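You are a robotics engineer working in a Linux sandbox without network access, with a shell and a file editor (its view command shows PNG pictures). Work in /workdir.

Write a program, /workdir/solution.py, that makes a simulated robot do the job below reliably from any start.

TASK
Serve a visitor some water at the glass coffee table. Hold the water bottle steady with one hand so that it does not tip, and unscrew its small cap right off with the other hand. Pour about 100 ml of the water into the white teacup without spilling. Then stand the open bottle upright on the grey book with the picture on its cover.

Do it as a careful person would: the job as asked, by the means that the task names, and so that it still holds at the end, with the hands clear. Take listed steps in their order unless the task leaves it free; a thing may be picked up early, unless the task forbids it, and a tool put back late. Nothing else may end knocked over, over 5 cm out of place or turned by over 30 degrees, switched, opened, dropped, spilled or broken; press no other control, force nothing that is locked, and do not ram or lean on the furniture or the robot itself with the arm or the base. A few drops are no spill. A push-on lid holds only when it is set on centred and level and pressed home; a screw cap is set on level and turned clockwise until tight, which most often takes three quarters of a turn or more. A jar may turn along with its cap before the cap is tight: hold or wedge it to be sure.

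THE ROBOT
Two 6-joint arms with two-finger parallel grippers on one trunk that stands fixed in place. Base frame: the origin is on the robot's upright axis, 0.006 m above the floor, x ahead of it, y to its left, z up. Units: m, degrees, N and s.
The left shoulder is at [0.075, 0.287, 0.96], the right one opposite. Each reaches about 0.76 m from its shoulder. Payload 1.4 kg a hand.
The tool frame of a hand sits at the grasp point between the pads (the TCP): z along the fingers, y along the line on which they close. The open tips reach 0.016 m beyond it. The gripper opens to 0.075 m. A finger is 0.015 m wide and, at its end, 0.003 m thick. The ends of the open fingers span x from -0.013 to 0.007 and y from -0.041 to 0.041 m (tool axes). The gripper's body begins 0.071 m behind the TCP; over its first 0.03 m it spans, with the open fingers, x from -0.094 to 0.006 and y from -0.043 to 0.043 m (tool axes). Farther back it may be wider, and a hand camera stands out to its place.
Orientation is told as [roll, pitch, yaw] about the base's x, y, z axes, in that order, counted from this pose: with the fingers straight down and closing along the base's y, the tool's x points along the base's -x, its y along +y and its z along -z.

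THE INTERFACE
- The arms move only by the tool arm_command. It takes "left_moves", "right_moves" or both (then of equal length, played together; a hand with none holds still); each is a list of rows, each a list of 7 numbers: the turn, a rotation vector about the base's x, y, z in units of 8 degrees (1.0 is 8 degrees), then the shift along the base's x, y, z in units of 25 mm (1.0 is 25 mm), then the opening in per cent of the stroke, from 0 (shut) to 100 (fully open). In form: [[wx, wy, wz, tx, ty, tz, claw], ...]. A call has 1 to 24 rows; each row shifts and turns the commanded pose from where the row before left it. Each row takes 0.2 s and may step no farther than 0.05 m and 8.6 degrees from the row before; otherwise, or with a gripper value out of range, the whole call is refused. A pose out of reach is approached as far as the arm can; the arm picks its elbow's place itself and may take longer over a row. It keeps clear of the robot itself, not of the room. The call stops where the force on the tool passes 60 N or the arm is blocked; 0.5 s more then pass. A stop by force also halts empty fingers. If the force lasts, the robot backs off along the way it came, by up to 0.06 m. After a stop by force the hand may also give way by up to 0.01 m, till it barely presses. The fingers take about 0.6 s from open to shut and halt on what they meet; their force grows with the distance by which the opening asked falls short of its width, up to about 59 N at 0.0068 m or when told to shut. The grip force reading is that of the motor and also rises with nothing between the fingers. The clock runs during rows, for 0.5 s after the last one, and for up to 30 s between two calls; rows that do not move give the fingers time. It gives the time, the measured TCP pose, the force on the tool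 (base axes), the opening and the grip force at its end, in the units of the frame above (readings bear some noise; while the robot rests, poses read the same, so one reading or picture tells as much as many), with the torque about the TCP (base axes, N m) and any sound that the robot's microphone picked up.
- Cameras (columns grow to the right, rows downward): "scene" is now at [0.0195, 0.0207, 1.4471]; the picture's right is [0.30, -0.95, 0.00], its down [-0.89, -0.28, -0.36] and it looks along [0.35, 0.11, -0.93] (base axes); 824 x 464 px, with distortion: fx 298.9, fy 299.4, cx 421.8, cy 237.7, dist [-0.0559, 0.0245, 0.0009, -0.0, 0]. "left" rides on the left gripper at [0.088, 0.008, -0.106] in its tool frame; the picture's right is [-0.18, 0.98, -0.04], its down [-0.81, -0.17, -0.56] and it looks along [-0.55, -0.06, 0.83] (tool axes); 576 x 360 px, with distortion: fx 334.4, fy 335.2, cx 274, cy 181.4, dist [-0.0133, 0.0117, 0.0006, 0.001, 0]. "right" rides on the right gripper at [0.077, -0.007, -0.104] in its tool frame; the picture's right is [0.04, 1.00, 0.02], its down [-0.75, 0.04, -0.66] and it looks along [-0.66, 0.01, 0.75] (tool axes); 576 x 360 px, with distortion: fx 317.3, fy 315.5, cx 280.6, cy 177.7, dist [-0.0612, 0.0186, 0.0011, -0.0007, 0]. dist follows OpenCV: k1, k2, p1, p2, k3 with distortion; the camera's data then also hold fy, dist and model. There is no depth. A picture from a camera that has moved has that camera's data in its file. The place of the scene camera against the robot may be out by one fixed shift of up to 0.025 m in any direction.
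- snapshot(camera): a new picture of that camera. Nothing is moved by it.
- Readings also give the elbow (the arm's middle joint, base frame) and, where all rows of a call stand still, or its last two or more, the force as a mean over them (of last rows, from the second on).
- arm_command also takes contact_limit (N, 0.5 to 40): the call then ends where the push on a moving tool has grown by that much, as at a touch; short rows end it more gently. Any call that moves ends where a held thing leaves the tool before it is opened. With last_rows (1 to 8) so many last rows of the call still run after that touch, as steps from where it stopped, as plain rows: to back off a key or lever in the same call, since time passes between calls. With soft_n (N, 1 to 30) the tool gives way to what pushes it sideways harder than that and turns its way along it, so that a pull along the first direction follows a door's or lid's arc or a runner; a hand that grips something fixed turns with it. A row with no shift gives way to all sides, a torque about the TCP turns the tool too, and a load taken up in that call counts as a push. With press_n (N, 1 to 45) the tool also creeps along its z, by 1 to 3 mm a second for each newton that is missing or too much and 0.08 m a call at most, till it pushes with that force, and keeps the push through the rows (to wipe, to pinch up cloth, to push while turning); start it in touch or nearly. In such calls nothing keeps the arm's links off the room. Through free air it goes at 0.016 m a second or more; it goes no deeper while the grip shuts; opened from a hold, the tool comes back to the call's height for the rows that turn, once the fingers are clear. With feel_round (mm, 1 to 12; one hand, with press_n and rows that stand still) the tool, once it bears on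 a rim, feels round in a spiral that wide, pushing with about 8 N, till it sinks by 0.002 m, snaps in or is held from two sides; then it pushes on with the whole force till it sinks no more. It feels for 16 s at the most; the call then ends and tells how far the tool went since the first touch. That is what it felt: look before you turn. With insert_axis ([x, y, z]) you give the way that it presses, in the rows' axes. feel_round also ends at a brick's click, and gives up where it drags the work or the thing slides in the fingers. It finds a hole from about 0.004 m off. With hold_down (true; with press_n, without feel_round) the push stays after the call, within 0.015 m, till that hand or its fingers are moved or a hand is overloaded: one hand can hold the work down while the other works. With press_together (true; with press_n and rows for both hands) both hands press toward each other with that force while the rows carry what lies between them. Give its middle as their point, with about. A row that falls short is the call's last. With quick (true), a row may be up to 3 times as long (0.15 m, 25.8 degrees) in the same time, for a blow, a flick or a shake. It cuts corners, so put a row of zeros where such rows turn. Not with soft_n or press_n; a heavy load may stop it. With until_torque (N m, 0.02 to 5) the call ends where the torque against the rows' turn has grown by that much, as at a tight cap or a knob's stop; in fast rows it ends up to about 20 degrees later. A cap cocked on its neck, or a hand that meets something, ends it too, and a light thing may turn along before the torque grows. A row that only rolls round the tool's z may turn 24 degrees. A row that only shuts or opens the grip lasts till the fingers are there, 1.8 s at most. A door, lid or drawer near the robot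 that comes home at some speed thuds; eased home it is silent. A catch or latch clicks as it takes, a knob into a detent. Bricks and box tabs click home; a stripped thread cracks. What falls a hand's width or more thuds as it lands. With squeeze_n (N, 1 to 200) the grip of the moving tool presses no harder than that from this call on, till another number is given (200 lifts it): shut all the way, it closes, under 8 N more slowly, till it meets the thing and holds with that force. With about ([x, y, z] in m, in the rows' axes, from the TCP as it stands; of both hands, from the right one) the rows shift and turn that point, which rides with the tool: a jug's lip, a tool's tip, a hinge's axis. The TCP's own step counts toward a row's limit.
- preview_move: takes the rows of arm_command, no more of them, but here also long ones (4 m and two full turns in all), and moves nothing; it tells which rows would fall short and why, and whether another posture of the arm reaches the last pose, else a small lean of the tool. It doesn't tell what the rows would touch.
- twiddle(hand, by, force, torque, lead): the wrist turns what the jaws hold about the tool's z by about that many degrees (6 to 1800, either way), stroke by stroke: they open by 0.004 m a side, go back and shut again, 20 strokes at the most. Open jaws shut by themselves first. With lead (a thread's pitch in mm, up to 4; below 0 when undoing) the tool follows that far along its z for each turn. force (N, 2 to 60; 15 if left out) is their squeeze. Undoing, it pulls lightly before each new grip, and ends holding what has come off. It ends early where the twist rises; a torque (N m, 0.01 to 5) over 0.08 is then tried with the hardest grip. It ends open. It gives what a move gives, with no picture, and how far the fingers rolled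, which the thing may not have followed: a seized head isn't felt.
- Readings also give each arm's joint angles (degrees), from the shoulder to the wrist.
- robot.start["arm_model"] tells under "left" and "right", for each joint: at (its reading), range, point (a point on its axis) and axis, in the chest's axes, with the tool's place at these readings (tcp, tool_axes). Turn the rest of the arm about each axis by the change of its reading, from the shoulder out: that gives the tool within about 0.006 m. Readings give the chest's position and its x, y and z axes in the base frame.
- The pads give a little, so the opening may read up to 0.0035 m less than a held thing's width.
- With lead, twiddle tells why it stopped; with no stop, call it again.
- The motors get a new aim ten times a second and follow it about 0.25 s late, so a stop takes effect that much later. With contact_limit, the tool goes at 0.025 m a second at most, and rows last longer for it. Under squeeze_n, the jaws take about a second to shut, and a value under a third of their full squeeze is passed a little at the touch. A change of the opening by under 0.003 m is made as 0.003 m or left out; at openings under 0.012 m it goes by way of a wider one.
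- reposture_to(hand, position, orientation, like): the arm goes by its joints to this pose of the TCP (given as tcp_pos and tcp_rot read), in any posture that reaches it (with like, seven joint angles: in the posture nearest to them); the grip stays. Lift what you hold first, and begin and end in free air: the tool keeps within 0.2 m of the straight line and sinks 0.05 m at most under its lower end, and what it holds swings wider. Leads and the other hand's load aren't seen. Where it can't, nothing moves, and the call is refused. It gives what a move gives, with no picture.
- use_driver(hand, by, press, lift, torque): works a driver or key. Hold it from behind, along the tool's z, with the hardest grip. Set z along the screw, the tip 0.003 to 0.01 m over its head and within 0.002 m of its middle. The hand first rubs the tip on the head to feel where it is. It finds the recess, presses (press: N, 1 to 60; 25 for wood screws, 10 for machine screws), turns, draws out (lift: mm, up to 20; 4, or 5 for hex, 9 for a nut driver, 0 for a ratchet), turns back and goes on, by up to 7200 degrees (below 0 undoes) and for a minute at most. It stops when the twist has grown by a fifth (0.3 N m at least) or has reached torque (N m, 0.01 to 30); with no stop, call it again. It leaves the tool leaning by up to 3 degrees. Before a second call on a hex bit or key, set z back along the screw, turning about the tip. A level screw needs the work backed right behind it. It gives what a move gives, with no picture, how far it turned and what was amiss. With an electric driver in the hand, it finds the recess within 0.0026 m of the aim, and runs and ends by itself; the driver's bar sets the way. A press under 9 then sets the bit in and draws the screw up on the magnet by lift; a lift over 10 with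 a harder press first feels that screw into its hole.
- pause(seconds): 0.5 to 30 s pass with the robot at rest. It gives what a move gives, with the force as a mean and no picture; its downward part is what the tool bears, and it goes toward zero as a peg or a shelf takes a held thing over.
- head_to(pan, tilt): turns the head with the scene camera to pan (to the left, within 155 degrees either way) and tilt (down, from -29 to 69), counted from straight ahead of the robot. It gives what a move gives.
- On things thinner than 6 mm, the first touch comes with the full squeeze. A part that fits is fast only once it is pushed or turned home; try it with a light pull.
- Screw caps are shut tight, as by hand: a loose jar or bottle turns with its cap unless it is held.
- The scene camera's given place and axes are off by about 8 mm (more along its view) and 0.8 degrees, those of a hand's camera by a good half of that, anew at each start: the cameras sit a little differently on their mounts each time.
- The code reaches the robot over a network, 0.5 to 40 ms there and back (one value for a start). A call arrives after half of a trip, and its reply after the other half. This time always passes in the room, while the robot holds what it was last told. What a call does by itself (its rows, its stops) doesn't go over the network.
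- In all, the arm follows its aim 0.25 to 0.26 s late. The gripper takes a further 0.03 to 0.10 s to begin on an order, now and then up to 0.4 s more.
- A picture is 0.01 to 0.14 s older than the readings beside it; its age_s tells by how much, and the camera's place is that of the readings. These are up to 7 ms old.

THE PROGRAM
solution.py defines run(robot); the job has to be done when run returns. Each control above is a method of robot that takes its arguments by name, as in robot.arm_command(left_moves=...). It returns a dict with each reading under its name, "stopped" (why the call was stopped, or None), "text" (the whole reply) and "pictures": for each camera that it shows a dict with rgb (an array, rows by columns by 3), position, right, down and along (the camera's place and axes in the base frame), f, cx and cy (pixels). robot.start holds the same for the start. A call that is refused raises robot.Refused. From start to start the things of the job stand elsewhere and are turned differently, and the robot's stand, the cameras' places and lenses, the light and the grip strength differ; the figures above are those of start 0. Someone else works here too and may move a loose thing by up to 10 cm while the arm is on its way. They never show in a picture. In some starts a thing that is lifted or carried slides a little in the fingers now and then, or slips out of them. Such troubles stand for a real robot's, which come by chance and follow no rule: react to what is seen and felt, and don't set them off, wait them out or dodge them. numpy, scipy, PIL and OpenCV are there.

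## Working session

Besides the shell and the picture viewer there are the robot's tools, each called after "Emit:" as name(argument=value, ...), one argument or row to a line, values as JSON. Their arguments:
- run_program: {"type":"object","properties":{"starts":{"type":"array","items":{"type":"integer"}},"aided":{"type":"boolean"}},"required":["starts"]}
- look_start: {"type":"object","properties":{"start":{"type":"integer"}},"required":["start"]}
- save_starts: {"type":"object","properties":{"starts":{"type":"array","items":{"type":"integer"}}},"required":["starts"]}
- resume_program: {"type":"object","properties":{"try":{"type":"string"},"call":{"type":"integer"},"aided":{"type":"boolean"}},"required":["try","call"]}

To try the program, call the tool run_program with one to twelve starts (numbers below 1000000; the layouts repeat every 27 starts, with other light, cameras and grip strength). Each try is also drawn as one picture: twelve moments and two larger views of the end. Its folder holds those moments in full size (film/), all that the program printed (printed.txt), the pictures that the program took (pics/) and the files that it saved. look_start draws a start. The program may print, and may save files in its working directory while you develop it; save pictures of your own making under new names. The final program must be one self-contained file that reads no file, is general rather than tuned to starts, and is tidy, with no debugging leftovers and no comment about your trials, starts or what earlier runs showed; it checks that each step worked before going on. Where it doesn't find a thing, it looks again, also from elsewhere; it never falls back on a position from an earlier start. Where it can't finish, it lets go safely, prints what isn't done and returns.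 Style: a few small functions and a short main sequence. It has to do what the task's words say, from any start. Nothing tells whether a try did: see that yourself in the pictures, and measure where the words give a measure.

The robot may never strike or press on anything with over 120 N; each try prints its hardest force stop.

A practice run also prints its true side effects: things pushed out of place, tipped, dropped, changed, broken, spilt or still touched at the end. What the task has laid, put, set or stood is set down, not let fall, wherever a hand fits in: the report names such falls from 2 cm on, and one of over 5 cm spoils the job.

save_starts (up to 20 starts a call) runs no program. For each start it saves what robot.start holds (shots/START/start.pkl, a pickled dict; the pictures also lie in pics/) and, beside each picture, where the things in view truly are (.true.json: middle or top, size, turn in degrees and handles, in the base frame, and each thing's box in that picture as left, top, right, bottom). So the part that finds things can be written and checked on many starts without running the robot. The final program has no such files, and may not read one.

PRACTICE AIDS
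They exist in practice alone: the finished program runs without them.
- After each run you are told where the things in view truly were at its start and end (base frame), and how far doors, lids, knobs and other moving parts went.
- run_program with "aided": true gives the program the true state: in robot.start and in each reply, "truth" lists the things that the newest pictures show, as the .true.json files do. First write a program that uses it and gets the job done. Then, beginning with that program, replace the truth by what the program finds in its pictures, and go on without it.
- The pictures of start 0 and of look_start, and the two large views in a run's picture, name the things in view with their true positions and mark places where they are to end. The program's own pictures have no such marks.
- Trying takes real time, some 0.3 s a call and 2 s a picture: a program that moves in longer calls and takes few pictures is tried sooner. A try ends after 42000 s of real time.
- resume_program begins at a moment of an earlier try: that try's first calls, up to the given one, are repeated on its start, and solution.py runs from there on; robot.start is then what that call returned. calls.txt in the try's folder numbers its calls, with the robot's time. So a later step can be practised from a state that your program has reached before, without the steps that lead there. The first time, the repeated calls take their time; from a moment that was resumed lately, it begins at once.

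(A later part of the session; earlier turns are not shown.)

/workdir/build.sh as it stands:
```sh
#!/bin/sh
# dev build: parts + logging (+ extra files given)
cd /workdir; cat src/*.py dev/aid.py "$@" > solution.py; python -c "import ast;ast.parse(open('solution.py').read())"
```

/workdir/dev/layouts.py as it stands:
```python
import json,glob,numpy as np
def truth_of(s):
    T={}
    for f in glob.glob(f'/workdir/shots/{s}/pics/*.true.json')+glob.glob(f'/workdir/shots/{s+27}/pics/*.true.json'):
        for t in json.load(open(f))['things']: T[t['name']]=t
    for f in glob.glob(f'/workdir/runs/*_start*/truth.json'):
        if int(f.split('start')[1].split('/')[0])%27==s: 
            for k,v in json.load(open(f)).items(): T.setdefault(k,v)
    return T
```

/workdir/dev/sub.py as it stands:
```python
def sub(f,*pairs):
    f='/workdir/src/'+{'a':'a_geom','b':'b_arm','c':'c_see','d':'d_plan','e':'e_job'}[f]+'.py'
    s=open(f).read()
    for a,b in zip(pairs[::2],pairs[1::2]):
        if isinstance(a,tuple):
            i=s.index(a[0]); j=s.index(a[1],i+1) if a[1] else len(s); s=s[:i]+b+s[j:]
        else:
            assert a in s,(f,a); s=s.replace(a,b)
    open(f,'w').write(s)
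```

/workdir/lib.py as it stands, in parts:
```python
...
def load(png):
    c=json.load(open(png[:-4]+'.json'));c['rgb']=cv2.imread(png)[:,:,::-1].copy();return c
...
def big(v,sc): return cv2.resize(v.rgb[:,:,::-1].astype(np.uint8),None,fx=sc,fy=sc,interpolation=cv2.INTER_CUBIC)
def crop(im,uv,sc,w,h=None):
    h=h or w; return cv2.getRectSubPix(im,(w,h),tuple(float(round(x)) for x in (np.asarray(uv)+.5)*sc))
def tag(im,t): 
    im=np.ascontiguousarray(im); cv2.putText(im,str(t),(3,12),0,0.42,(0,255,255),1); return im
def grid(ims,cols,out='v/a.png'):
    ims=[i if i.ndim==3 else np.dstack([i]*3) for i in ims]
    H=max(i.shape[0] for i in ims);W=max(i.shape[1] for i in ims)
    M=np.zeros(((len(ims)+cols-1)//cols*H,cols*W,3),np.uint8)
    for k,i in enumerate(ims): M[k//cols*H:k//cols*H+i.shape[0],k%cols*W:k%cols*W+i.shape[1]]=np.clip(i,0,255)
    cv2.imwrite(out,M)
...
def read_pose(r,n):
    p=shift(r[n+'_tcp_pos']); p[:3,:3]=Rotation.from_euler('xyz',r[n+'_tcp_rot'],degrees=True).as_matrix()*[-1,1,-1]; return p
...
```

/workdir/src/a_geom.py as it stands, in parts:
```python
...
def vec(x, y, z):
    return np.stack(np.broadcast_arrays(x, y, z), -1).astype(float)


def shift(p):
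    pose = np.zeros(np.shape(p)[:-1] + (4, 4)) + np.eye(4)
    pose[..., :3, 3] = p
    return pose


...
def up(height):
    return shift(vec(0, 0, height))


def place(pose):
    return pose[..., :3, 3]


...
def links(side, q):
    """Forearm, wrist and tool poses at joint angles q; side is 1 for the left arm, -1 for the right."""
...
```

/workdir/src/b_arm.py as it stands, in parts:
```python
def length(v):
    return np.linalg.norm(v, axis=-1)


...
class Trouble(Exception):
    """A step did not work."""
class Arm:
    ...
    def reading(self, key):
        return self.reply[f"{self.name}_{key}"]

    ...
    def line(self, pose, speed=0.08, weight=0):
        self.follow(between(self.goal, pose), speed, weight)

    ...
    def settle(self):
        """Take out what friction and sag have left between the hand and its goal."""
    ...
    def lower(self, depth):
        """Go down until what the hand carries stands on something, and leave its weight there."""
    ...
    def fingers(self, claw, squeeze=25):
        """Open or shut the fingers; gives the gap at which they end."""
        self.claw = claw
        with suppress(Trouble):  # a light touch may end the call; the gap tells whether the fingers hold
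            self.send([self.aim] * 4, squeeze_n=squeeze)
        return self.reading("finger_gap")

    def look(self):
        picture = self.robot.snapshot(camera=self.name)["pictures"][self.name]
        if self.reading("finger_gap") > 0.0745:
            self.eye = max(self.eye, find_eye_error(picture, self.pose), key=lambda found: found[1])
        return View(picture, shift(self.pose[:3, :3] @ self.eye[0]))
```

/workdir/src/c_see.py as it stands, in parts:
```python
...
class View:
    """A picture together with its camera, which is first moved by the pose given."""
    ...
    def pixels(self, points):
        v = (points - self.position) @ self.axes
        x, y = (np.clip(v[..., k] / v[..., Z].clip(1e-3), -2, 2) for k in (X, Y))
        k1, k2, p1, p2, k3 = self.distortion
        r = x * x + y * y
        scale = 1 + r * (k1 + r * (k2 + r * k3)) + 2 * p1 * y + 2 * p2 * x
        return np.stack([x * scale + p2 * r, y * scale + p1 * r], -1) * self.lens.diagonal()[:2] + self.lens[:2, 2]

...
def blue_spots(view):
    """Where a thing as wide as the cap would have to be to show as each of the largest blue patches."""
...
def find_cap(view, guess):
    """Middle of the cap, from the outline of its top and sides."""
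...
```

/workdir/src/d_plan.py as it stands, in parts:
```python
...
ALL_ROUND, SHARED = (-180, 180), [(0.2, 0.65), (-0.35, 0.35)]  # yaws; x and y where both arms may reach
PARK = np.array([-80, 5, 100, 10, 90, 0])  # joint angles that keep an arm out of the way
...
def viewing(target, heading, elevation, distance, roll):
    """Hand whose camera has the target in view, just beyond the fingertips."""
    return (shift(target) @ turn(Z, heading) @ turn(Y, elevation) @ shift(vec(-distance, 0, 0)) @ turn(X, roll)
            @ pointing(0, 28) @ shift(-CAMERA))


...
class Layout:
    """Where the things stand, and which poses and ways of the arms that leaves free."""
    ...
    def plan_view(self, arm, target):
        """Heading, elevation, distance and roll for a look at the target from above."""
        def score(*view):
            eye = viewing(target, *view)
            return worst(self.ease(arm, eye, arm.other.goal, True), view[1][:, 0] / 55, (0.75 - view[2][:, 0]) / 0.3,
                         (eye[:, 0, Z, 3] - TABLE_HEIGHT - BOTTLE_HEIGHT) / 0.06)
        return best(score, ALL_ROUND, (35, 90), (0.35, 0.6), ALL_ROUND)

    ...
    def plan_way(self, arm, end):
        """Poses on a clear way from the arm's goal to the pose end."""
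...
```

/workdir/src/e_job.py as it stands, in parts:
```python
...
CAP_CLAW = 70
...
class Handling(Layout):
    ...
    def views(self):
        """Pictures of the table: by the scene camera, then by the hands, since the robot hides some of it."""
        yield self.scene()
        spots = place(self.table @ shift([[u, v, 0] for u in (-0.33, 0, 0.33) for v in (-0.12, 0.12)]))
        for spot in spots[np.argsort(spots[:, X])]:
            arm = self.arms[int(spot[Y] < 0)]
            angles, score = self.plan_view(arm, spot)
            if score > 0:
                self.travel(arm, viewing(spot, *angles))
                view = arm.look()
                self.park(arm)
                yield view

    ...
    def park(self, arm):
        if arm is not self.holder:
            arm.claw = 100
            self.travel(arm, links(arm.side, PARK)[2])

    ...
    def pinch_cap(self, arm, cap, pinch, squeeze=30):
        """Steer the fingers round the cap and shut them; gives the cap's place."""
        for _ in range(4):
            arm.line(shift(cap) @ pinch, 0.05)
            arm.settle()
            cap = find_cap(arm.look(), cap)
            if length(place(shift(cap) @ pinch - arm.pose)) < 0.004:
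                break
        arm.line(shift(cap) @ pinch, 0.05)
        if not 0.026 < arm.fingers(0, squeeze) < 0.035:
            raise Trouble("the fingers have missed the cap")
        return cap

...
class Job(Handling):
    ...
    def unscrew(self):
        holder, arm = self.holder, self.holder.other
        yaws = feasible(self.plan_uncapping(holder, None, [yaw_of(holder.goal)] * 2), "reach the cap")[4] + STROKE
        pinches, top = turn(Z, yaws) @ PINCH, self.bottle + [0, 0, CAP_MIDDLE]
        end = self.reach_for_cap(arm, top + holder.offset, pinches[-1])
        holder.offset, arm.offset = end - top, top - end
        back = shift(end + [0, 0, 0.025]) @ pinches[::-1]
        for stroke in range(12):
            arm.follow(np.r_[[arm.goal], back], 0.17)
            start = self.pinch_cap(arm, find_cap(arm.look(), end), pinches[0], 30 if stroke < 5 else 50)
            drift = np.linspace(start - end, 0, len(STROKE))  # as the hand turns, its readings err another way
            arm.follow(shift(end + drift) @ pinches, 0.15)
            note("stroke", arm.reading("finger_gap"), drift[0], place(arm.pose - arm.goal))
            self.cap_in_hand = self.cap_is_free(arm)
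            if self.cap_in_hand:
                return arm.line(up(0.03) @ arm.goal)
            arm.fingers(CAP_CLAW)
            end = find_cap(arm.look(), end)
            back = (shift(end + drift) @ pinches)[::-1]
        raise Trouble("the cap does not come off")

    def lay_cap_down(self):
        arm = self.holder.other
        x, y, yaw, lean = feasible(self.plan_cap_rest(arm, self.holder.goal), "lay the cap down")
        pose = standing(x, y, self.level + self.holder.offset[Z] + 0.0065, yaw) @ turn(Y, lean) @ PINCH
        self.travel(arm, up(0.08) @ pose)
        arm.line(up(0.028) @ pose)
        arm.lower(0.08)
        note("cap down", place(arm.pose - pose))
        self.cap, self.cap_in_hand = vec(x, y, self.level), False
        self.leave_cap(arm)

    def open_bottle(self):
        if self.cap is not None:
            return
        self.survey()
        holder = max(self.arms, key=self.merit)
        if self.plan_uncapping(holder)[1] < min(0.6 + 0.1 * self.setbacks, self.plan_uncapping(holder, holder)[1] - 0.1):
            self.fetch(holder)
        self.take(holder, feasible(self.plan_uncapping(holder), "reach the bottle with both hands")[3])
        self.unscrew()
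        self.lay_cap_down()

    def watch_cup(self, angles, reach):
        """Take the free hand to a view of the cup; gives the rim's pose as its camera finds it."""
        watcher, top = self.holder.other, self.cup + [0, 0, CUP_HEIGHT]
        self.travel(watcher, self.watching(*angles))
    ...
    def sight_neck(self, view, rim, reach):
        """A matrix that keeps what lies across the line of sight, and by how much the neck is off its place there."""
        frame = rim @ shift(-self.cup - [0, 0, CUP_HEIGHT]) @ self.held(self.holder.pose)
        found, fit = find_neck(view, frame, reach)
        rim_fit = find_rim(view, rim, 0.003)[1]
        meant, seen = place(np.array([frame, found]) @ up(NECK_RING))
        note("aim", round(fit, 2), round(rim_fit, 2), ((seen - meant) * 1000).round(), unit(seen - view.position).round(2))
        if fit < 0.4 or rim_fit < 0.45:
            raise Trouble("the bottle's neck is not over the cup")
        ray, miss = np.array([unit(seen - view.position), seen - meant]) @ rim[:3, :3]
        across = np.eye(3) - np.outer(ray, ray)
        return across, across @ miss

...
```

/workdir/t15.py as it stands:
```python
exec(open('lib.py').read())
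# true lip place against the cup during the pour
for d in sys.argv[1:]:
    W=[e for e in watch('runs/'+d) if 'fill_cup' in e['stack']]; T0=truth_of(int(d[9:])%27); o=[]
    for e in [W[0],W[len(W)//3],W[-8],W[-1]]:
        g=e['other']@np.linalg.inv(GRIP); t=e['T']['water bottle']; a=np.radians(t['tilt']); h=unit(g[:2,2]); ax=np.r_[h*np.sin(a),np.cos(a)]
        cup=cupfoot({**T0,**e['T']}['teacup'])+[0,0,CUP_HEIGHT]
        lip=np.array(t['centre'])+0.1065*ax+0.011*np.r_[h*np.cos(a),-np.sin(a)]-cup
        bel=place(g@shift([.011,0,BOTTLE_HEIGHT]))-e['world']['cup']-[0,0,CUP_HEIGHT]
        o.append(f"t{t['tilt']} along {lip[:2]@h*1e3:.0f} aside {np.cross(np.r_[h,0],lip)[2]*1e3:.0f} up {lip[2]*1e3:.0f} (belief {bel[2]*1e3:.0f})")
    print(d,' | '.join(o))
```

```bash
cd /workdir; grep -n -B12 -A3 "cap down" runs/038_start62/notes.txt | cut -c1-170; python - <<'E'
import pickle,numpy as np
L=pickle.load(open('runs/038_start62/log.pkl','rb'))
last=None
for i,e in enumerate(L):
    T={t['name']:t for t in e['reply'].get('truth',[])}
    if e['call']=='arm_command' and ({'lay_cap_down','unscrew'}&set(e['stack'])) and any('lay_cap_down' in x['stack'] for x in L[i:i+14]):
        n=e['arm']; r=e['reply']; print(i+1,e['stack'][1:4],r['clock'],n,r[n+'_tcp_pos'],r[n+'_finger_gap'],r[n+'_grasp_force'],T.get('lid',{}).get('centre'),T.get('lid',{}).get('tilt'))
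    elif 'lid' in T and T['lid']['centre']!=last and i>200: print(i+1,e['stack'][1:4],T['lid']); last=T['lid']['centre']
print(L[-1]['world']['table'])
E
```

```text
36-131 pull 0.0016 0.0592
37-135 cap fit 0.9398 [ 0.4717 -0.0451  0.631 ] [-0.0036  0.0031 -0.0033]
38-138 cap fit 0.8081 [ 0.4782 -0.0405  0.6291] [ 0.0038  0.003  -0.0018]
39-145 cap fit 0.8547 [ 0.4797 -0.0393  0.6282] [ 0.0044  0.0031 -0.003 ]
40-150 stroke 0.0266 [ 0.0079  0.0058 -0.0029] [-0.0012  0.0059  0.0009]
41-152 pull 0.0016 0.0592
42-156 cap fit 0.9406 [ 0.4797 -0.0491  0.6335] [-0.0022  0.0021 -0.002 ]
43-159 cap fit 0.838 [ 0.4836 -0.0436  0.6301] [ 0.0028  0.002  -0.0016]
44-164 cap fit 0.8139 [ 0.4848 -0.0414  0.631 ] [ 0.0034  0.0026 -0.0012]
45-169 stroke 0.0287 [ 0.0051  0.0077 -0.0024] [-0.0033  0.0069  0.0014]
46-171 pull 0.0105 0.0592
47-173 pull 0.0245 0.0592
48:175 plan lay the cap down 1.0485 [  0.3958  -0.2154 -30.6608  -0.0876]
49:201 cap down [0.0021 0.0003 0.0006]
50-209 book 0.804 [ 0.5747 -0.4853  0.4844]
51-209 rim fit 0.32 [ 0.313  -0.7078  0.41  ]
52-209 rim fit 0.29 [0.3624 0.1523 0.3529]
163 ['settle', 'pinch_cap', 'unscrew'] 176.1 right [0.4853, -0.0426, 0.6398] 0.0525 0.0 [0.481, -0.058, 0.631] 4
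166 ['follow', 'line', 'pinch_cap'] 177.3 right [0.4884, -0.0405, 0.6435] 0.0525 0.0 [0.481, -0.058, 0.631] 4
167 ['fingers', 'pinch_cap', 'unscrew'] 179.6 right [0.4881, -0.0396, 0.6435] 0.0287 31.1 [0.481, -0.059, 0.631] 5
169 ['follow', 'unscrew', 'open_bottle'] 183.9 right [0.4764, -0.0422, 0.6439] 0.0287 31.3 [0.484, -0.059, 0.632] 5
171 ['follow', 'line', 'cap_is_free'] 185.2 right [0.4761, -0.047, 0.6545] 0.0287 30.8 [0.484, -0.064, 0.641] 5
173 ['follow', 'line', 'cap_is_free'] 186.4 right [0.478, -0.0483, 0.6685] 0.0287 31.2 [0.486, -0.065, 0.655] 5
175 ['follow', 'line', 'unscrew'] 187.7 right [0.4777, -0.0492, 0.6976] 0.0287 30.4 [0.486, -0.066, 0.684] 5
177 ['follow', 'travel', 'lay_cap_down'] 194.3 right [0.4068, -0.2175, 0.5312] 0.0287 31.3 [0.397, -0.22, 0.522] 5
179 ['follow', 'travel', 'lay_cap_down'] 195.4 right [0.3938, -0.2151, 0.5138] 0.0287 31.3 [0.386, -0.215, 0.504] 4
181 ['follow', 'line', 'lay_cap_down'] 197.2 right [0.3967, -0.2147, 0.4623] 0.0287 31.0 [0.389, -0.214, 0.452] 4
183 ['lower', 'lay_cap_down', 'open_bottle'] 198.1 right [0.3948, -0.2155, 0.4582] 0.0287 31.2 [0.387, -0.214, 0.448] 4
185 ['lower', 'lay_cap_down', 'open_bottle'] 199.0 right [0.3959, -0.2153, 0.4542] 0.0287 31.2 [0.388, -0.214, 0.444] 4
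187 ['lower', 'lay_cap_down', 'open_bottle'] 199.9 right [0.3949, -0.2151, 0.45] 0.0287 30.7 [0.387, -0.215, 0.44] 4
189 ['lower', 'lay_cap_down', 'open_bottle'] 200.8 right [0.3969, -0.2149, 0.4461] 0.0287 30.8 [0.389, -0.214, 0.436] 4
191 ['lower', 'lay_cap_down', 'open_bottle'] 201.8 right [0.3962, -0.2146, 0.4423] 0.0287 30.8 [0.389, -0.214, 0.432] 4
193 ['lower', 'lay_cap_down', 'open_bottle'] 202.7 right [0.3971, -0.215, 0.4384] 0.0287 30.7 [0.389, -0.214, 0.428] 4
195 ['lower', 'lay_cap_down', 'open_bottle'] 203.6 right [0.397, -0.2151, 0.4354] 0.0287 30.7 [0.389, -0.214, 0.426] 4
197 ['lower', 'lay_cap_down', 'open_bottle'] 204.5 right [0.3968, -0.2149, 0.4349] 0.0287 31.1 [0.389, -0.214, 0.426] 4
199 ['lower', 'lay_cap_down', 'open_bottle'] 205.4 right [0.3971, -0.2149, 0.4347] 0.0287 30.6 [0.39, -0.214, 0.426] 4
201 ['lower', 'lay_cap_down', 'open_bottle'] 206.8 right [0.3978, -0.2151, 0.4356] 0.0287 30.9 [0.39, -0.214, 0.426] 4
202 ['fingers', 'leave_cap', 'lay_cap_down'] 208.3 right [0.3918, -0.2226, 0.4366] 0.0525 0.1 [0.389, -0.214, 0.428] 7
203 ['follow', 'line', 'leave_cap'] {'name': 'lid', 'centre': [0.389, -0.214, 0.428], 'size': [0.032, 0.032, 0.013], 'yaw': 51.0, 'tilt': 7, 'foot_top_z': [0.418, 0.437]}
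204 ['follow', 'line', 'leave_cap'] 210.0 right [0.3919, -0.2198, 0.4922] 0.0525 0.0 [0.389, -0.21, 0.482] 6
205 ['follow', 'travel', 'park'] {'name': 'lid', 'centre': [0.389, -0.21, 0.482], 'size': [0.032, 0.032, 0.013], 'yaw': 51.0, 'tilt': 6, 'foot_top_z': [0.473, 0.491]}
206 ['follow', 'travel', 'park'] 215.3 right [0.3527, -0.7389, 0.9227] 0.0745 0.0 [0.38, -0.715, 0.897] 32
207 ['follow', 'travel', 'park'] {'name': 'lid', 'centre': [0.38, -0.715, 0.897], 'size': [0.032, 0.032, 0.013], 'yaw': 18.0, 'tilt': 32, 'foot_top_z': [0.881, 0.914]}
208 ['follow', 'travel', 'park'] 217.7 right [0.1462, -0.7858, 1.0715] 0.0745 0.1 [0.179, -0.774, 1.037] 45
209 ['pour'] {'name': 'lid', 'centre': [0.179, -0.774, 1.037], 'size': [0.032, 0.032, 0.013], 'yaw': 6.0, 'tilt': 45, 'foot_top_z': [1.019, 1.054]}
210 ['follow', 'line', 'lift'] {'name': 'lid', 'centre': [0.179, -0.775, 1.036], 'size': [0.032, 0.032, 0.013], 'yaw': 6.0, 'tilt': 45, 'foot_top_z': [1.018, 1.054]}
[[ 0.05233596 -0.99862953  0.          0.5467384 ]
 [ 0.99862953  0.05233596  0.         -0.29125849]
 [ 0.          0.          1.          0.42909978]
 [ 0.          0.          0.          1.        ]]
```

```bash
cd /workdir && sed -n '1,/plan/p' runs/038_start76/notes.txt | grep "rim fit" | awk '{printf "%s:%s ",$1,$4}'; echo; grep -B12 -m1 TROUBLE runs/038_start55/notes.txt; cat > t30.py <<'E'
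exec(open('lib.py').read())
d='runs/038_start76'; L=pickle.load(open(d+'/log.pkl','rb')); pics=[p for p in sorted(glob.glob(d+'/pics/*.png')) if not os.path.basename(p).startswith('000')]
S=[(i+1,e) for i,e in enumerate(L) if e['call']=='snapshot']; ims=[]
for (i,e),p in zip(S,pics):
    if 'survey' in e['stack'] and i<150:
        sc=e['kw']['camera']=='scene'
        if sc and i>7: continue
        v=View(load(p)) ; c=vec(0.269,0.054,0.47); u=v.pixels(c)
        if 0<u[0]<v.rgb.shape[1] and -20<u[1]<v.rgb.shape[0]+20: ims.append(tag(crop(big(v,1.3),u,1.3,240),f"{i} d{length(c-v.position):.2f} {u.round()}"))
grid(ims,6)
E
python t30.py
```

```text
13:0.3 13:0.28 13:0.24 18:0.23 18:0.22 18:0.17 27:0.16 27:0.21 27:0.23 36:0.66 36:0.19 36:0.2 45:0.25 45:0.18 45:0.17 54:0.36 54:0.27 54:0.22 63:0.29 63:0.16 63:0.26 64:0.28 64:0.28 64:0.3 69:0.21 69:0.21 69:0.22 78:0.35 78:0.28 78:0.18 87:0.47 87:0.16 87:0.15 96:0.18 96:0.18 96:0.22 105:0.19 105:0.22 105:0.21 114:0.15 114:0.15 114:0.17 115:0.31 115:0.28 115:0.24 120:0.17 120:0.23 120:0.19 129:0.26 129:0.27 129:0.15 138:0.38 138:0.18 138:0.19 143:0.17 143:0.16 143:0.17 152:0.23 152:0.22 152:0.18 161:0.29 161:0.17 161:0.18 162:0.3 162:0.29 162:0.26 167:0.21 167:0.19 167:0.19 176:0.55 176:0.16 176:0.2 185:0.47 185:0.17 185:0.32 190:0.21 190:0.16 190:0.19 199:0.33 199:0.27 199:0.16 208:0.38 208:0.19 208:0.15 209:0.27 209:0.28 209:0.24 214:0.19 214:0.17 214:0.18 223:0.36 223:0.23 223:0.29 232:0.81 
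307 water 0.054 43
307 tilt 75.4 42.6612
307 aim 0.45 0.65 [ 16.  14. -24.] [ 0.5   0.45 -0.74]
310 water 0.053 43
310 tilt 75.4 43.6716
310 aim 0.44 0.64 [ 16.  14. -24.] [ 0.5   0.45 -0.74]
313 water 0.049 44
313 tilt 75.8 45.1645
313 aim 0.42 0.69 [ 16.  16. -25.] [ 0.5   0.45 -0.74]
316 water 0.044 49
316 tilt 76.2 49.3532
316 aim 0.4 0.66 [ 16.  15. -24.] [ 0.5   0.45 -0.74]
320 TROUBLE pouring the water the bottle's neck is not over the cup
```

View /workdir/v/a.png

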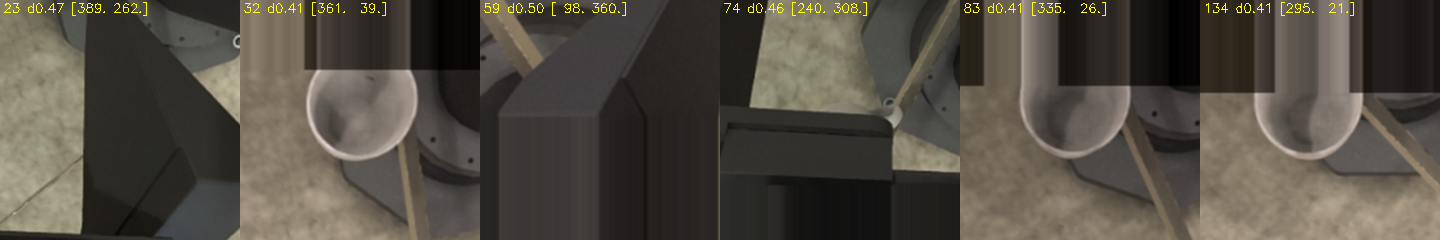

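```bash
cd /workdir && cat >> lib.py <<'E'
def snaps(d):
    """lazy version of looks: entries with png and a function for the view"""
    L=pickle.load(open(d+'/log.pkl','rb')); pics=[p for p in sorted(glob.glob(d+'/pics/*.png')) if not os.path.basename(p).startswith('000')]; out=[]
    for (i,e),p in zip([(i+1,e) for i,e in enumerate(L) if e['call']=='snapshot'],pics):
        e['i']=i; e['png']=p; e['cam']=e['kw']['camera']; e['T']={t['name']:t for t in e['reply'].get('truth',[])}; out.append(e)
    return out
def view_of(e):
    if e['cam']=='scene': return View(load(e['png']),shift(e['world']['scene_error']))
    return View(load(e['png']),shift(e['pose'][:3,:3]@e['eye'][0]) if e.get('eye') is not None else np.eye(4))
E
python - <<'E'
exec(open('lib.py').read())
S=snaps('runs/038_start62'); r=[e for e in S if e['cam']=='right' and e['i']>209][0]
ims=[tag(big(view_of(e),1),e['i']) for e in S if e['i'] in (145,164,r['i'])]
S=snaps('runs/038_start55')
for e in S:
    if e['i'] in (250,292,316): v=view_of(e); ims.append(tag(crop(big(v,2.5),v.pixels(e['world']['cup']+[0,0,.08]),2.5,576,360),e['i']))
grid(ims,3)
L=pickle.load(open('runs/038_start62/log.pkl','rb'))
for i,e in enumerate(L):
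    T={t['name']:t for t in e['reply'].get('truth',[])}
    if 'lid' in T and e['call']=='arm_command' and i in (166,172,180,200,201,203,205,207) : print(i+1,(place(np.linalg.inv(read_pose(e['reply'],'right'))@shift(T['lid']['centre']))*1e3).round())
E
grep -h stroke runs/038*/notes.txt | awk '{printf "%.0f ",$3*1000}'; grep stroke runs/038_start62/notes.txt
```

```text
167 [ 20. -12.   8.]
173 [20.  6.  8.]
181 [ 9. -3.  8.]
201 [ 9. -3.  8.]
202 [9. 6. 6.]
204 [10.  7.  8.]
206 [29. 31. 11.]
208 [34. 34. 10.]
30 30 30 30 30 30 31 30 31 31 31 31 31 27 29 31 30 31 30 30 30 30 30 31 30 30 31 31 31 31 31 31 31 30 31 31 129 stroke 0.0308 [ 0.0057  0.0036 -0.0027] [ 0.001  -0.0025 -0.0047]
150 stroke 0.0266 [ 0.0079  0.0058 -0.0029] [-0.0012  0.0059  0.0009]
169 stroke 0.0287 [ 0.0051  0.0077 -0.0024] [-0.0033  0.0069  0.0014]
```

View /workdir/v/a.png

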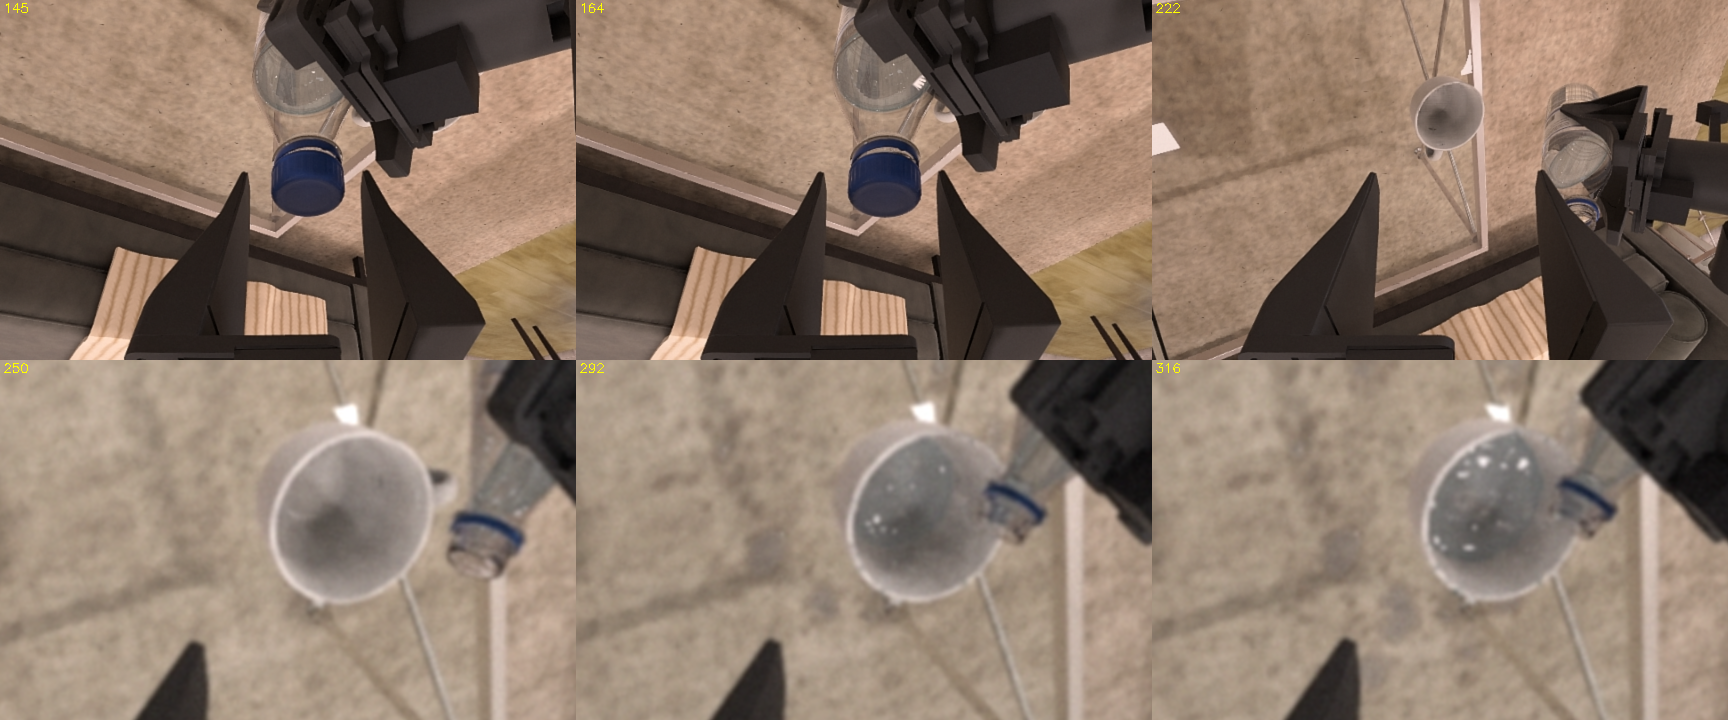

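```bash
cd /workdir && cat > dev/x_cap.py <<'E'
def _run(robot):
    job=Job(robot); arm=job.arms[1]; low=arm.goal
    def show(t):
        r=robot.snapshot(camera='right'); print(t,arm.reading('tcp_pos'),arm.reading('finger_gap'),[(x['centre'],x['tilt']) for x in r['truth'] if x['name']=='lid'])
    arm.fingers(70); show('open'); arm.line(up(0.03)@low); show('up')
    arm.lower(0.06); arm.fingers(0,5); show('shut'); arm.fingers(70); arm.line(up(0.03)@low); show('up')
    arm.lower(0.06); arm.line(up(-0.008)@arm.goal); arm.line(arm.goal@shift([0,0.02,0]),0.03); show('wiped'); arm.line(up(0.035)@arm.goal); show('up')
E
./build.sh dev/x_cap.py
```

```text
(no output)
```

Emit:
resume_program(
  try="038_start62",
  call=201,
  aided=true,
)

```text
start 62: the program ran to its end; ended at 239 s after 61 calls; force stops 0; side effects: water bottle is still touched; picture: runs/039_start62/film.png
truly, at the start (base frame, m): water bottle middle [0.425, -0.175, 0.524], turned 165.0 degrees; teacup middle [0.478, 0.071, 0.448], turned -23.0 degrees; grey design book middle [0.586, -0.479, 0.467], turned 168.0 degrees; lid middle [0.425, -0.175, 0.627], turned 165.0 degrees; grey design book cover middle [0.586, -0.48, 0.477], turned to -0.0 degrees (shut 0.0, open 175.0); black photo book cover middle [0.583, -0.467, 0.454], turned to -0.0 degrees (shut 0.0, open 175.0); black photo book middle [0.582, -0.469, 0.436], turned -23.0 degrees
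truly, at the end (base frame, m): water bottle middle [0.474, -0.055, 0.525], turned -82.0 degrees; teacup middle [0.478, 0.071, 0.448], turned -23.0 degrees; grey design book middle [0.586, -0.479, 0.467], turned 168.0 degrees; lid middle [0.393, -0.203, 0.424], turned 52.0 degrees; glass coffee table middle [0.549, -0.3, 0.216], turned -92.0 degrees; black photo book cover middle [0.583, -0.467, 0.454], turned to -0.0 degrees (shut 0.0, open 175.0); black photo book middle [0.582, -0.469, 0.436], turned -23.0 degrees; grey design book cover middle [0.586, -0.48, 0.477], turned to -0.0 degrees (shut 0.0, open 175.0)
truly, parts that move: grey design book cover turns from 0 (shut) to 175 (open) degrees: -0 at the start, -0 to -0 on the way, -0 at the end; black photo book cover turns from 0 (shut) to 175 (open) degrees: -0 at the start, -0 to -0 on the way, -0 at the end
open [0.3921, -0.2227, 0.4368] 0.0525 [([0.389, -0.214, 0.428], 7)]
up [0.3929, -0.2196, 0.462] 0.0525 [([0.39, -0.21, 0.452], 6)]
shut [0.4031, -0.2151, 0.4363] 0.0294 [([0.395, -0.216, 0.427], 5)]
up [0.3951, -0.2162, 0.463] 0.0522 [([0.392, -0.207, 0.453], 5)]
wiped [0.4006, -0.2117, 0.4364] 0.0518 [([0.393, -0.203, 0.424], 0)]
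up [0.4052, -0.2005, 0.4585] 0.0522 [([0.393, -0.203, 0.424], 0)]
```

```bash
cd /workdir; python - <<'E'
exec(open('lib.py').read())
ps=sorted(glob.glob('runs/039_start62/pics/*right.png'))[-6:]
grid([tag(cv2.resize(cv2.imread(p)[100:280,190:430],None,fx=2,fy=2,interpolation=cv2.INTER_CUBIC),t) for p,t in zip(ps,'open up shut up wiped up'.split())],3)
E
```

```text
(no output)
```

View /workdir/v/a.png

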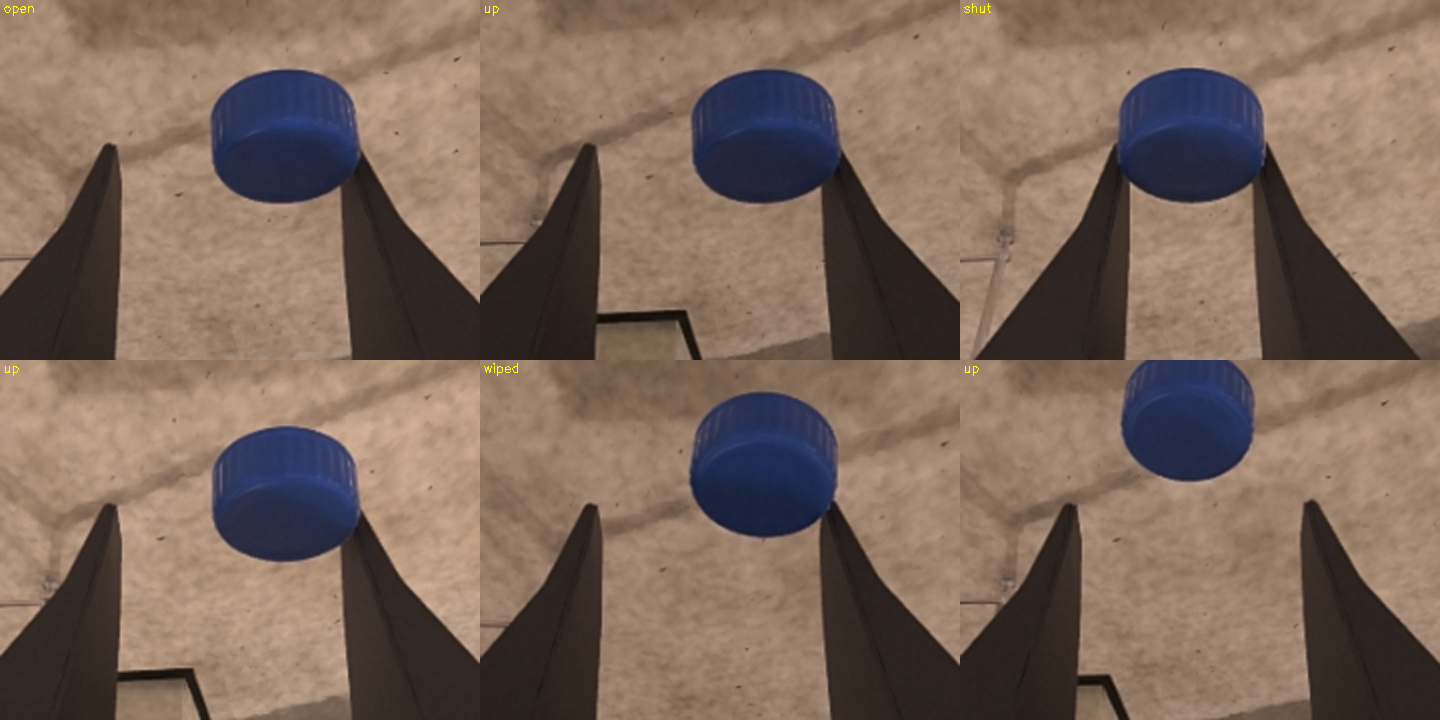

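```bash
cd /workdir && cp -r src /tmp/src_038 && cat > /tmp/e.py <<'E'
exec(open('dev/sub.py').read())
sub('e',('        for _ in range(4):\n            arm.line(shift(cap) @ pinch','        if not 0.026'),'''        for _ in range(5):
            arm.line(shift(cap) @ pinch, 0.05)
            arm.settle()
            cap = find_cap(arm.look(), cap)
            if length(place(shift(cap) @ pinch - arm.pose)) < 0.0035:
                break
''',
'30 if stroke < 5 else 50)','squeeze)',
'        for stroke in range(12):\n','        for squeeze in [30, 20, 20, 20] + [50, 30, 20, 20] * 2:  # only a tight cap needs a hard grip\n',
('        arm.lower(0.08)\n        note("cap down"','    def open_bottle'),'''        arm.lower(0.08)
        note("cap down", place(arm.pose - pose))
        self.shed_cap(arm)
        self.cap, self.cap_in_hand = vec(x, y, self.level), False
        self.park(arm)

    def shed_cap(self, arm):
        """Let go of the cap on the table, and wipe it off there if it clings to a finger."""
        arm.fingers(CAP_CLAW)
        for wipe in (0.02, -0.03, 0.04):
            arm.line(up(0.06) @ arm.goal)
            if all(length(spot - place(arm.pose)) > 0.04 for spot in blue_spots(arm.look())):
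                return
            arm.lower(0.1)
            arm.line(up(-0.008) @ arm.goal)
            arm.line(arm.goal @ shift([0, wipe, 0]), 0.03)
        raise Trouble("the cap clings to a finger")

''',
'if fit < 0.4 or rim_fit < 0.45:','if fit < 0.28 or rim_fit < 0.4:',
'for u in (-0.33, 0, 0.33) for v in (-0.12, 0.12)]','for u in np.linspace(-0.36, 0.36, 5) for v in (-0.14, 0.14)]')
sub('d','(35, 90), (0.35, 0.6), ALL_ROUND)','(35, 90), (0.42, 0.62), ALL_ROUND)','(0.75 - view[2][:, 0]) / 0.3','(0.8 - view[2][:, 0]) / 0.3')
E
python /tmp/e.py && ./build.sh && cat > t31.py <<'E'
exec(open('lib.py').read())
def note(*a): pass
# cling detector on the replay pictures
L=pickle.load(open('runs/039_start62/log.pkl','rb')); ps=sorted(glob.glob('runs/039_start62/pics/*right.png'))[-6:]
idx=[i for i,e in enumerate(L) if e['call']=='snapshot'][-6:]
for i,p in zip(idx,ps): print([round(length(s-L[i-1]['reply']['right_tcp_pos'])*1e3) for s in blue_spots(View(load(p)))][:2],end=' ')
print()
# coverage of the search views in the layouts with hidden things
class A: pass
Lf,R=A(),A(); Lf.side,R.side,Lf.other,R.other,Lf.name,R.name=1,-1,R,Lf,'left','right'
for a in (Lf,R): a.goal=links(a.side,PARK)[2]
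cam={'left':([0.088,0.008,-0.106],[[-0.18,0.98,-0.04],[-0.81,-0.17,-0.56],[-0.55,-0.06,0.83]]),'right':([0.077,-0.007,-0.104],[[0.04,1,0.02],[-0.75,0.04,-0.66],[-0.66,0.01,0.75]])}
D=pickle.load(open('dev/layouts.pkl','rb'))
for s,key in ((0,'cup'),(22,'cup'),(2,'book')):
  for rep in range(2):
    w=Layout(); w.table,w.bottle=D[s]['table'],D[s]['bottle']; tgt=D[s]['cup']+[0,0,.062] if key=='cup' else place(D[s]['book'])
    if key=='cup': w.book=D[s]['book']
    spots=place(w.table@shift([[u,v,0] for u in np.linspace(-.36,.36,5) for v in (-.14,.14)])); o=[]
    for spot in spots[np.argsort(spots[:,0])]:
        arm=(Lf,R)[int(spot[1]<0)]; ang,sc=w.plan_view(arm,spot); h=viewing(spot,*ang); c,ax=cam[arm.name]
        v=np.array(ax)@(place(np.linalg.inv(h)@shift(tgt))-c); u=v[:2]/v[2]*325+[280,180]
        try: w.plan_way(arm,h); way=''
        except Trouble: way='!'
        o.append(f"{sc:.1f}{way}"+(f"({u[0]:.0f},{u[1]:.0f})" if v[2]>0 and 0<u[0]<576 and 0<u[1]<360 else ""))
    print(s,*o)
E
python t31.py; for d in runs/038*; do awk '/ aim /{if(a==0||$3<a)a=$3; if(b==0||$4<b)b=$4} / hold /{if(h==0||$3<h)h=$3} /label fit/{if(l==0||$4<l)l=$4} /cap fit/{if(c==0||$4<c)c=$4} END{printf "neck %s rim %s hold %s label %s cap %.2f | ",a,b,h,l,c}' $d/notes.txt; grep "held\|gentle" $d/notes.txt | awk '{printf "%s%.1f/%.0f ",substr($2,1,1),$(NF-1)*1000,$NF}'; echo; done; python t22.py $(cd runs; ls -d 038*) | cut -d'|' -f2-; python t15.py $(cd runs; ls -d 038*) | awk -F'|' '{print substr($1,1,12),$3,$4}'
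```

```text
[16] [16] [15] [16] [20] [41] 
0 1.1 1.1 1.1 1.1(471,204) 1.1(330,168) 1.1 1.1 1.1 1.1 1.1(106,256)
0 1.1 1.1 1.1 1.1(471,202) 1.1(335,141) 1.1 1.1 1.1 1.1(237,356) 1.1(518,186)
22 1.1 1.1 1.1(477,79) 1.1(349,148) 1.1(241,256) 1.1 1.1 1.1 1.1(406,337) 1.1
22 1.1 1.1 1.1(277,272) 1.1(349,151) 1.1(298,267) 1.1 1.1 1.1 1.1(413,319) 1.1
2 1.1(434,197) 1.1(335,199) 1.1(112,146) 1.1(103,39) 1.1(391,41) 1.1 1.1(113,174) 1.1 1.1(68,295) 1.1
2 1.1(422,211) 1.1(341,195) 1.1(105,125) 1.1(104,41) 1.1(179,137) 1.1 1.1 1.1 1.1(71,297) 1.1
neck 0.4 rim 0.55 hold 0.56 label 0.55 cap 0.87 | g58.7/12 h56.8/22 g60.5/10 h57.9/20 g59.2/11 h57.2/22 g59.0/9 h56.3/22 
neck 0.67 rim 0.72 hold 0.64 label 0.57 cap 0.93 | g58.7/11 h57.2/18 g58.4/9 h56.6/16 
neck 0.6 rim 0.67 hold 0.69 label 0.49 cap 0.91 | g57.3/10 h56.4/14 
neck 0.75 rim 0.51 hold 0.41 label 0.65 cap 0.79 | g61.4/12 h59.8/23 g60.5/10 h58.9/22 
neck 0.55 rim 0.63 hold 0.26 label 0.45 cap 0.81 | g59.2/11 h57.0/23 g60.9/10 h59.2/22 g62.3/9 h60.5/22 g60.9/11 h59.2/22 
neck 0.43 rim 0.5 hold 0.5 label 0.55 cap 0.82 | g57.8/10 h56.8/14 h56.8/9 h56.8/9 
neck 0.64 rim 0.73 hold 0.71 label 0.68 cap 0.93 | h56.6/11 h57.0/10 g58.6/9 h57.3/15 
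neck 0.58 rim 0.52 hold 0.6 label 0.58 cap 0.81 | g59.9/10 h58.2/21 
neck 0.46 rim 0.56 hold 0.51 label 0.5 cap 0.85 | g62.1/10 h61.4/22 g61.0/12 h60.3/22 g62.1/11 h61.3/22 
neck 0.52 rim 0.61 hold 0.71 label 0.57 cap 0.88 | g57.3/10 h55.9/15 g57.7/11 h56.6/17 h56.2/9 
neck 0.56 rim 0.53 hold 0.72 label 0.63 cap 0.83 | h56.9/9 
neck 0.54 rim 0.63 hold 0.7 label 0.58 cap 0.92 | g58.2/10 h56.7/17 h56.7/8 g58.5/8 h56.7/16 
 cmd 70 rd 69 true 73 lip 47 foot 26/ 25 bel 20 | cmd 81 rd 81 true 80 lip 25 foot 29/ 19 bel 38 dz  5
 cmd 83 rd 79 true 83 lip 30 foot 45/ 36 bel 39 | cmd 87 rd 82 true 87 lip 34 foot 63/ 54 bel 56 dz  1
 cmd 83 rd 85 true 81 lip 25 foot 33/ 29 bel 52 | cmd 86 rd 88 true 84 lip 30 foot 49/ 45 bel 68 dz  5
 cmd 77 rd 78 true 77 lip 28 foot 22/ 10 bel 22 | cmd 82 rd 83 true 83 lip 27 foot 42/ 29 bel 42 dz  1
 cmd 81 rd 75 true 82 lip 31 foot 42/ 31 bel 35 | cmd 83 rd 78 true 85 lip 32 foot 55/ 42 bel 46 dz  7
 cmd 81 rd 82 true 77 lip 26 foot 20/  8 bel 25 | cmd 86 rd 87 true 82 lip 32 foot 43/ 33 bel 50 dz -8
 cmd 72 rd 69 true 72 lip 45 foot 22/ 15 bel 14 | cmd 80 rd 78 true 81 lip 26 foot 34/ 27 bel 24 dz -6
 cmd 81 rd 80 true 80 lip 21 foot 25/ 14 bel 30 | cmd 84 rd 84 true 84 lip 22 foot 41/ 29 bel 45 dz -4
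 cmd 83 rd 83 true 82 lip 27 foot 38/ 27 bel 38 | cmd 86 rd 87 true 86 lip 27 foot 54/ 42 bel 53 dz -2
 cmd 82 rd 82 true 82 lip 28 foot 39/ 38 bel 30 | cmd 86 rd 86 true 86 lip 30 foot 57/ 56 bel 47 dz -7
 cmd 58 rd 56 true 56 lip108 foot 34/ 23 bel 22 | cmd 82 rd 79 true 80 lip 32 foot 36/ 24 bel 23 dz -9
 cmd 81 rd 77 true 82 lip 23 foot 34/ 23 bel 36 | cmd 84 rd 80 true 85 lip 26 foot 49/ 36 bel 50 dz  5
038_start55   t78 along -10 aside -9 up 23 (belief 23)   t80 along -10 aside -8 up 25 (belief 24)
038_start57   t86 along -11 aside -8 up 29 (belief 38)   t87 along -10 aside -3 up 34 (belief 41)
038_start58   t82 along -11 aside -12 up 35 (belief 30)   t84 along -11 aside -7 up 30 (belief 26)
038_start61   t81 along -9 aside -4 up 27 (belief 23)   t83 along -9 aside -3 up 27 (belief 24)
038_start62   t83 along -9 aside -2 up 32 (belief 40)   t85 along -8 aside -1 up 32 (belief 40)
038_start64   t82 along -10 aside 5 up 26 (belief 23)   t82 along -8 aside 9 up 32 (belief 25)
038_start66   t79 along -9 aside -6 up 27 (belief 31)   t81 along -10 aside -5 up 26 (belief 31)
038_start68   t82 along -16 aside 4 up 22 (belief 29)   t84 along -16 aside 3 up 22 (belief 31)
038_start70   t84 along -12 aside -0 up 28 (belief 25)   t86 along -12 aside -1 up 27 (belief 26)
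038_start73   t85 along -11 aside 3 up 28 (belief 26)   t86 along -9 aside 5 up 30 (belief 28)
038_start76   t77 along -7 aside 3 up 33 (belief 31)   t80 along -7 aside 4 up 32 (belief 30)
038_start79   t83 along -14 aside -3 up 26 (belief 39)   t85 along -15 aside -2 up 26 (belief 39)
```

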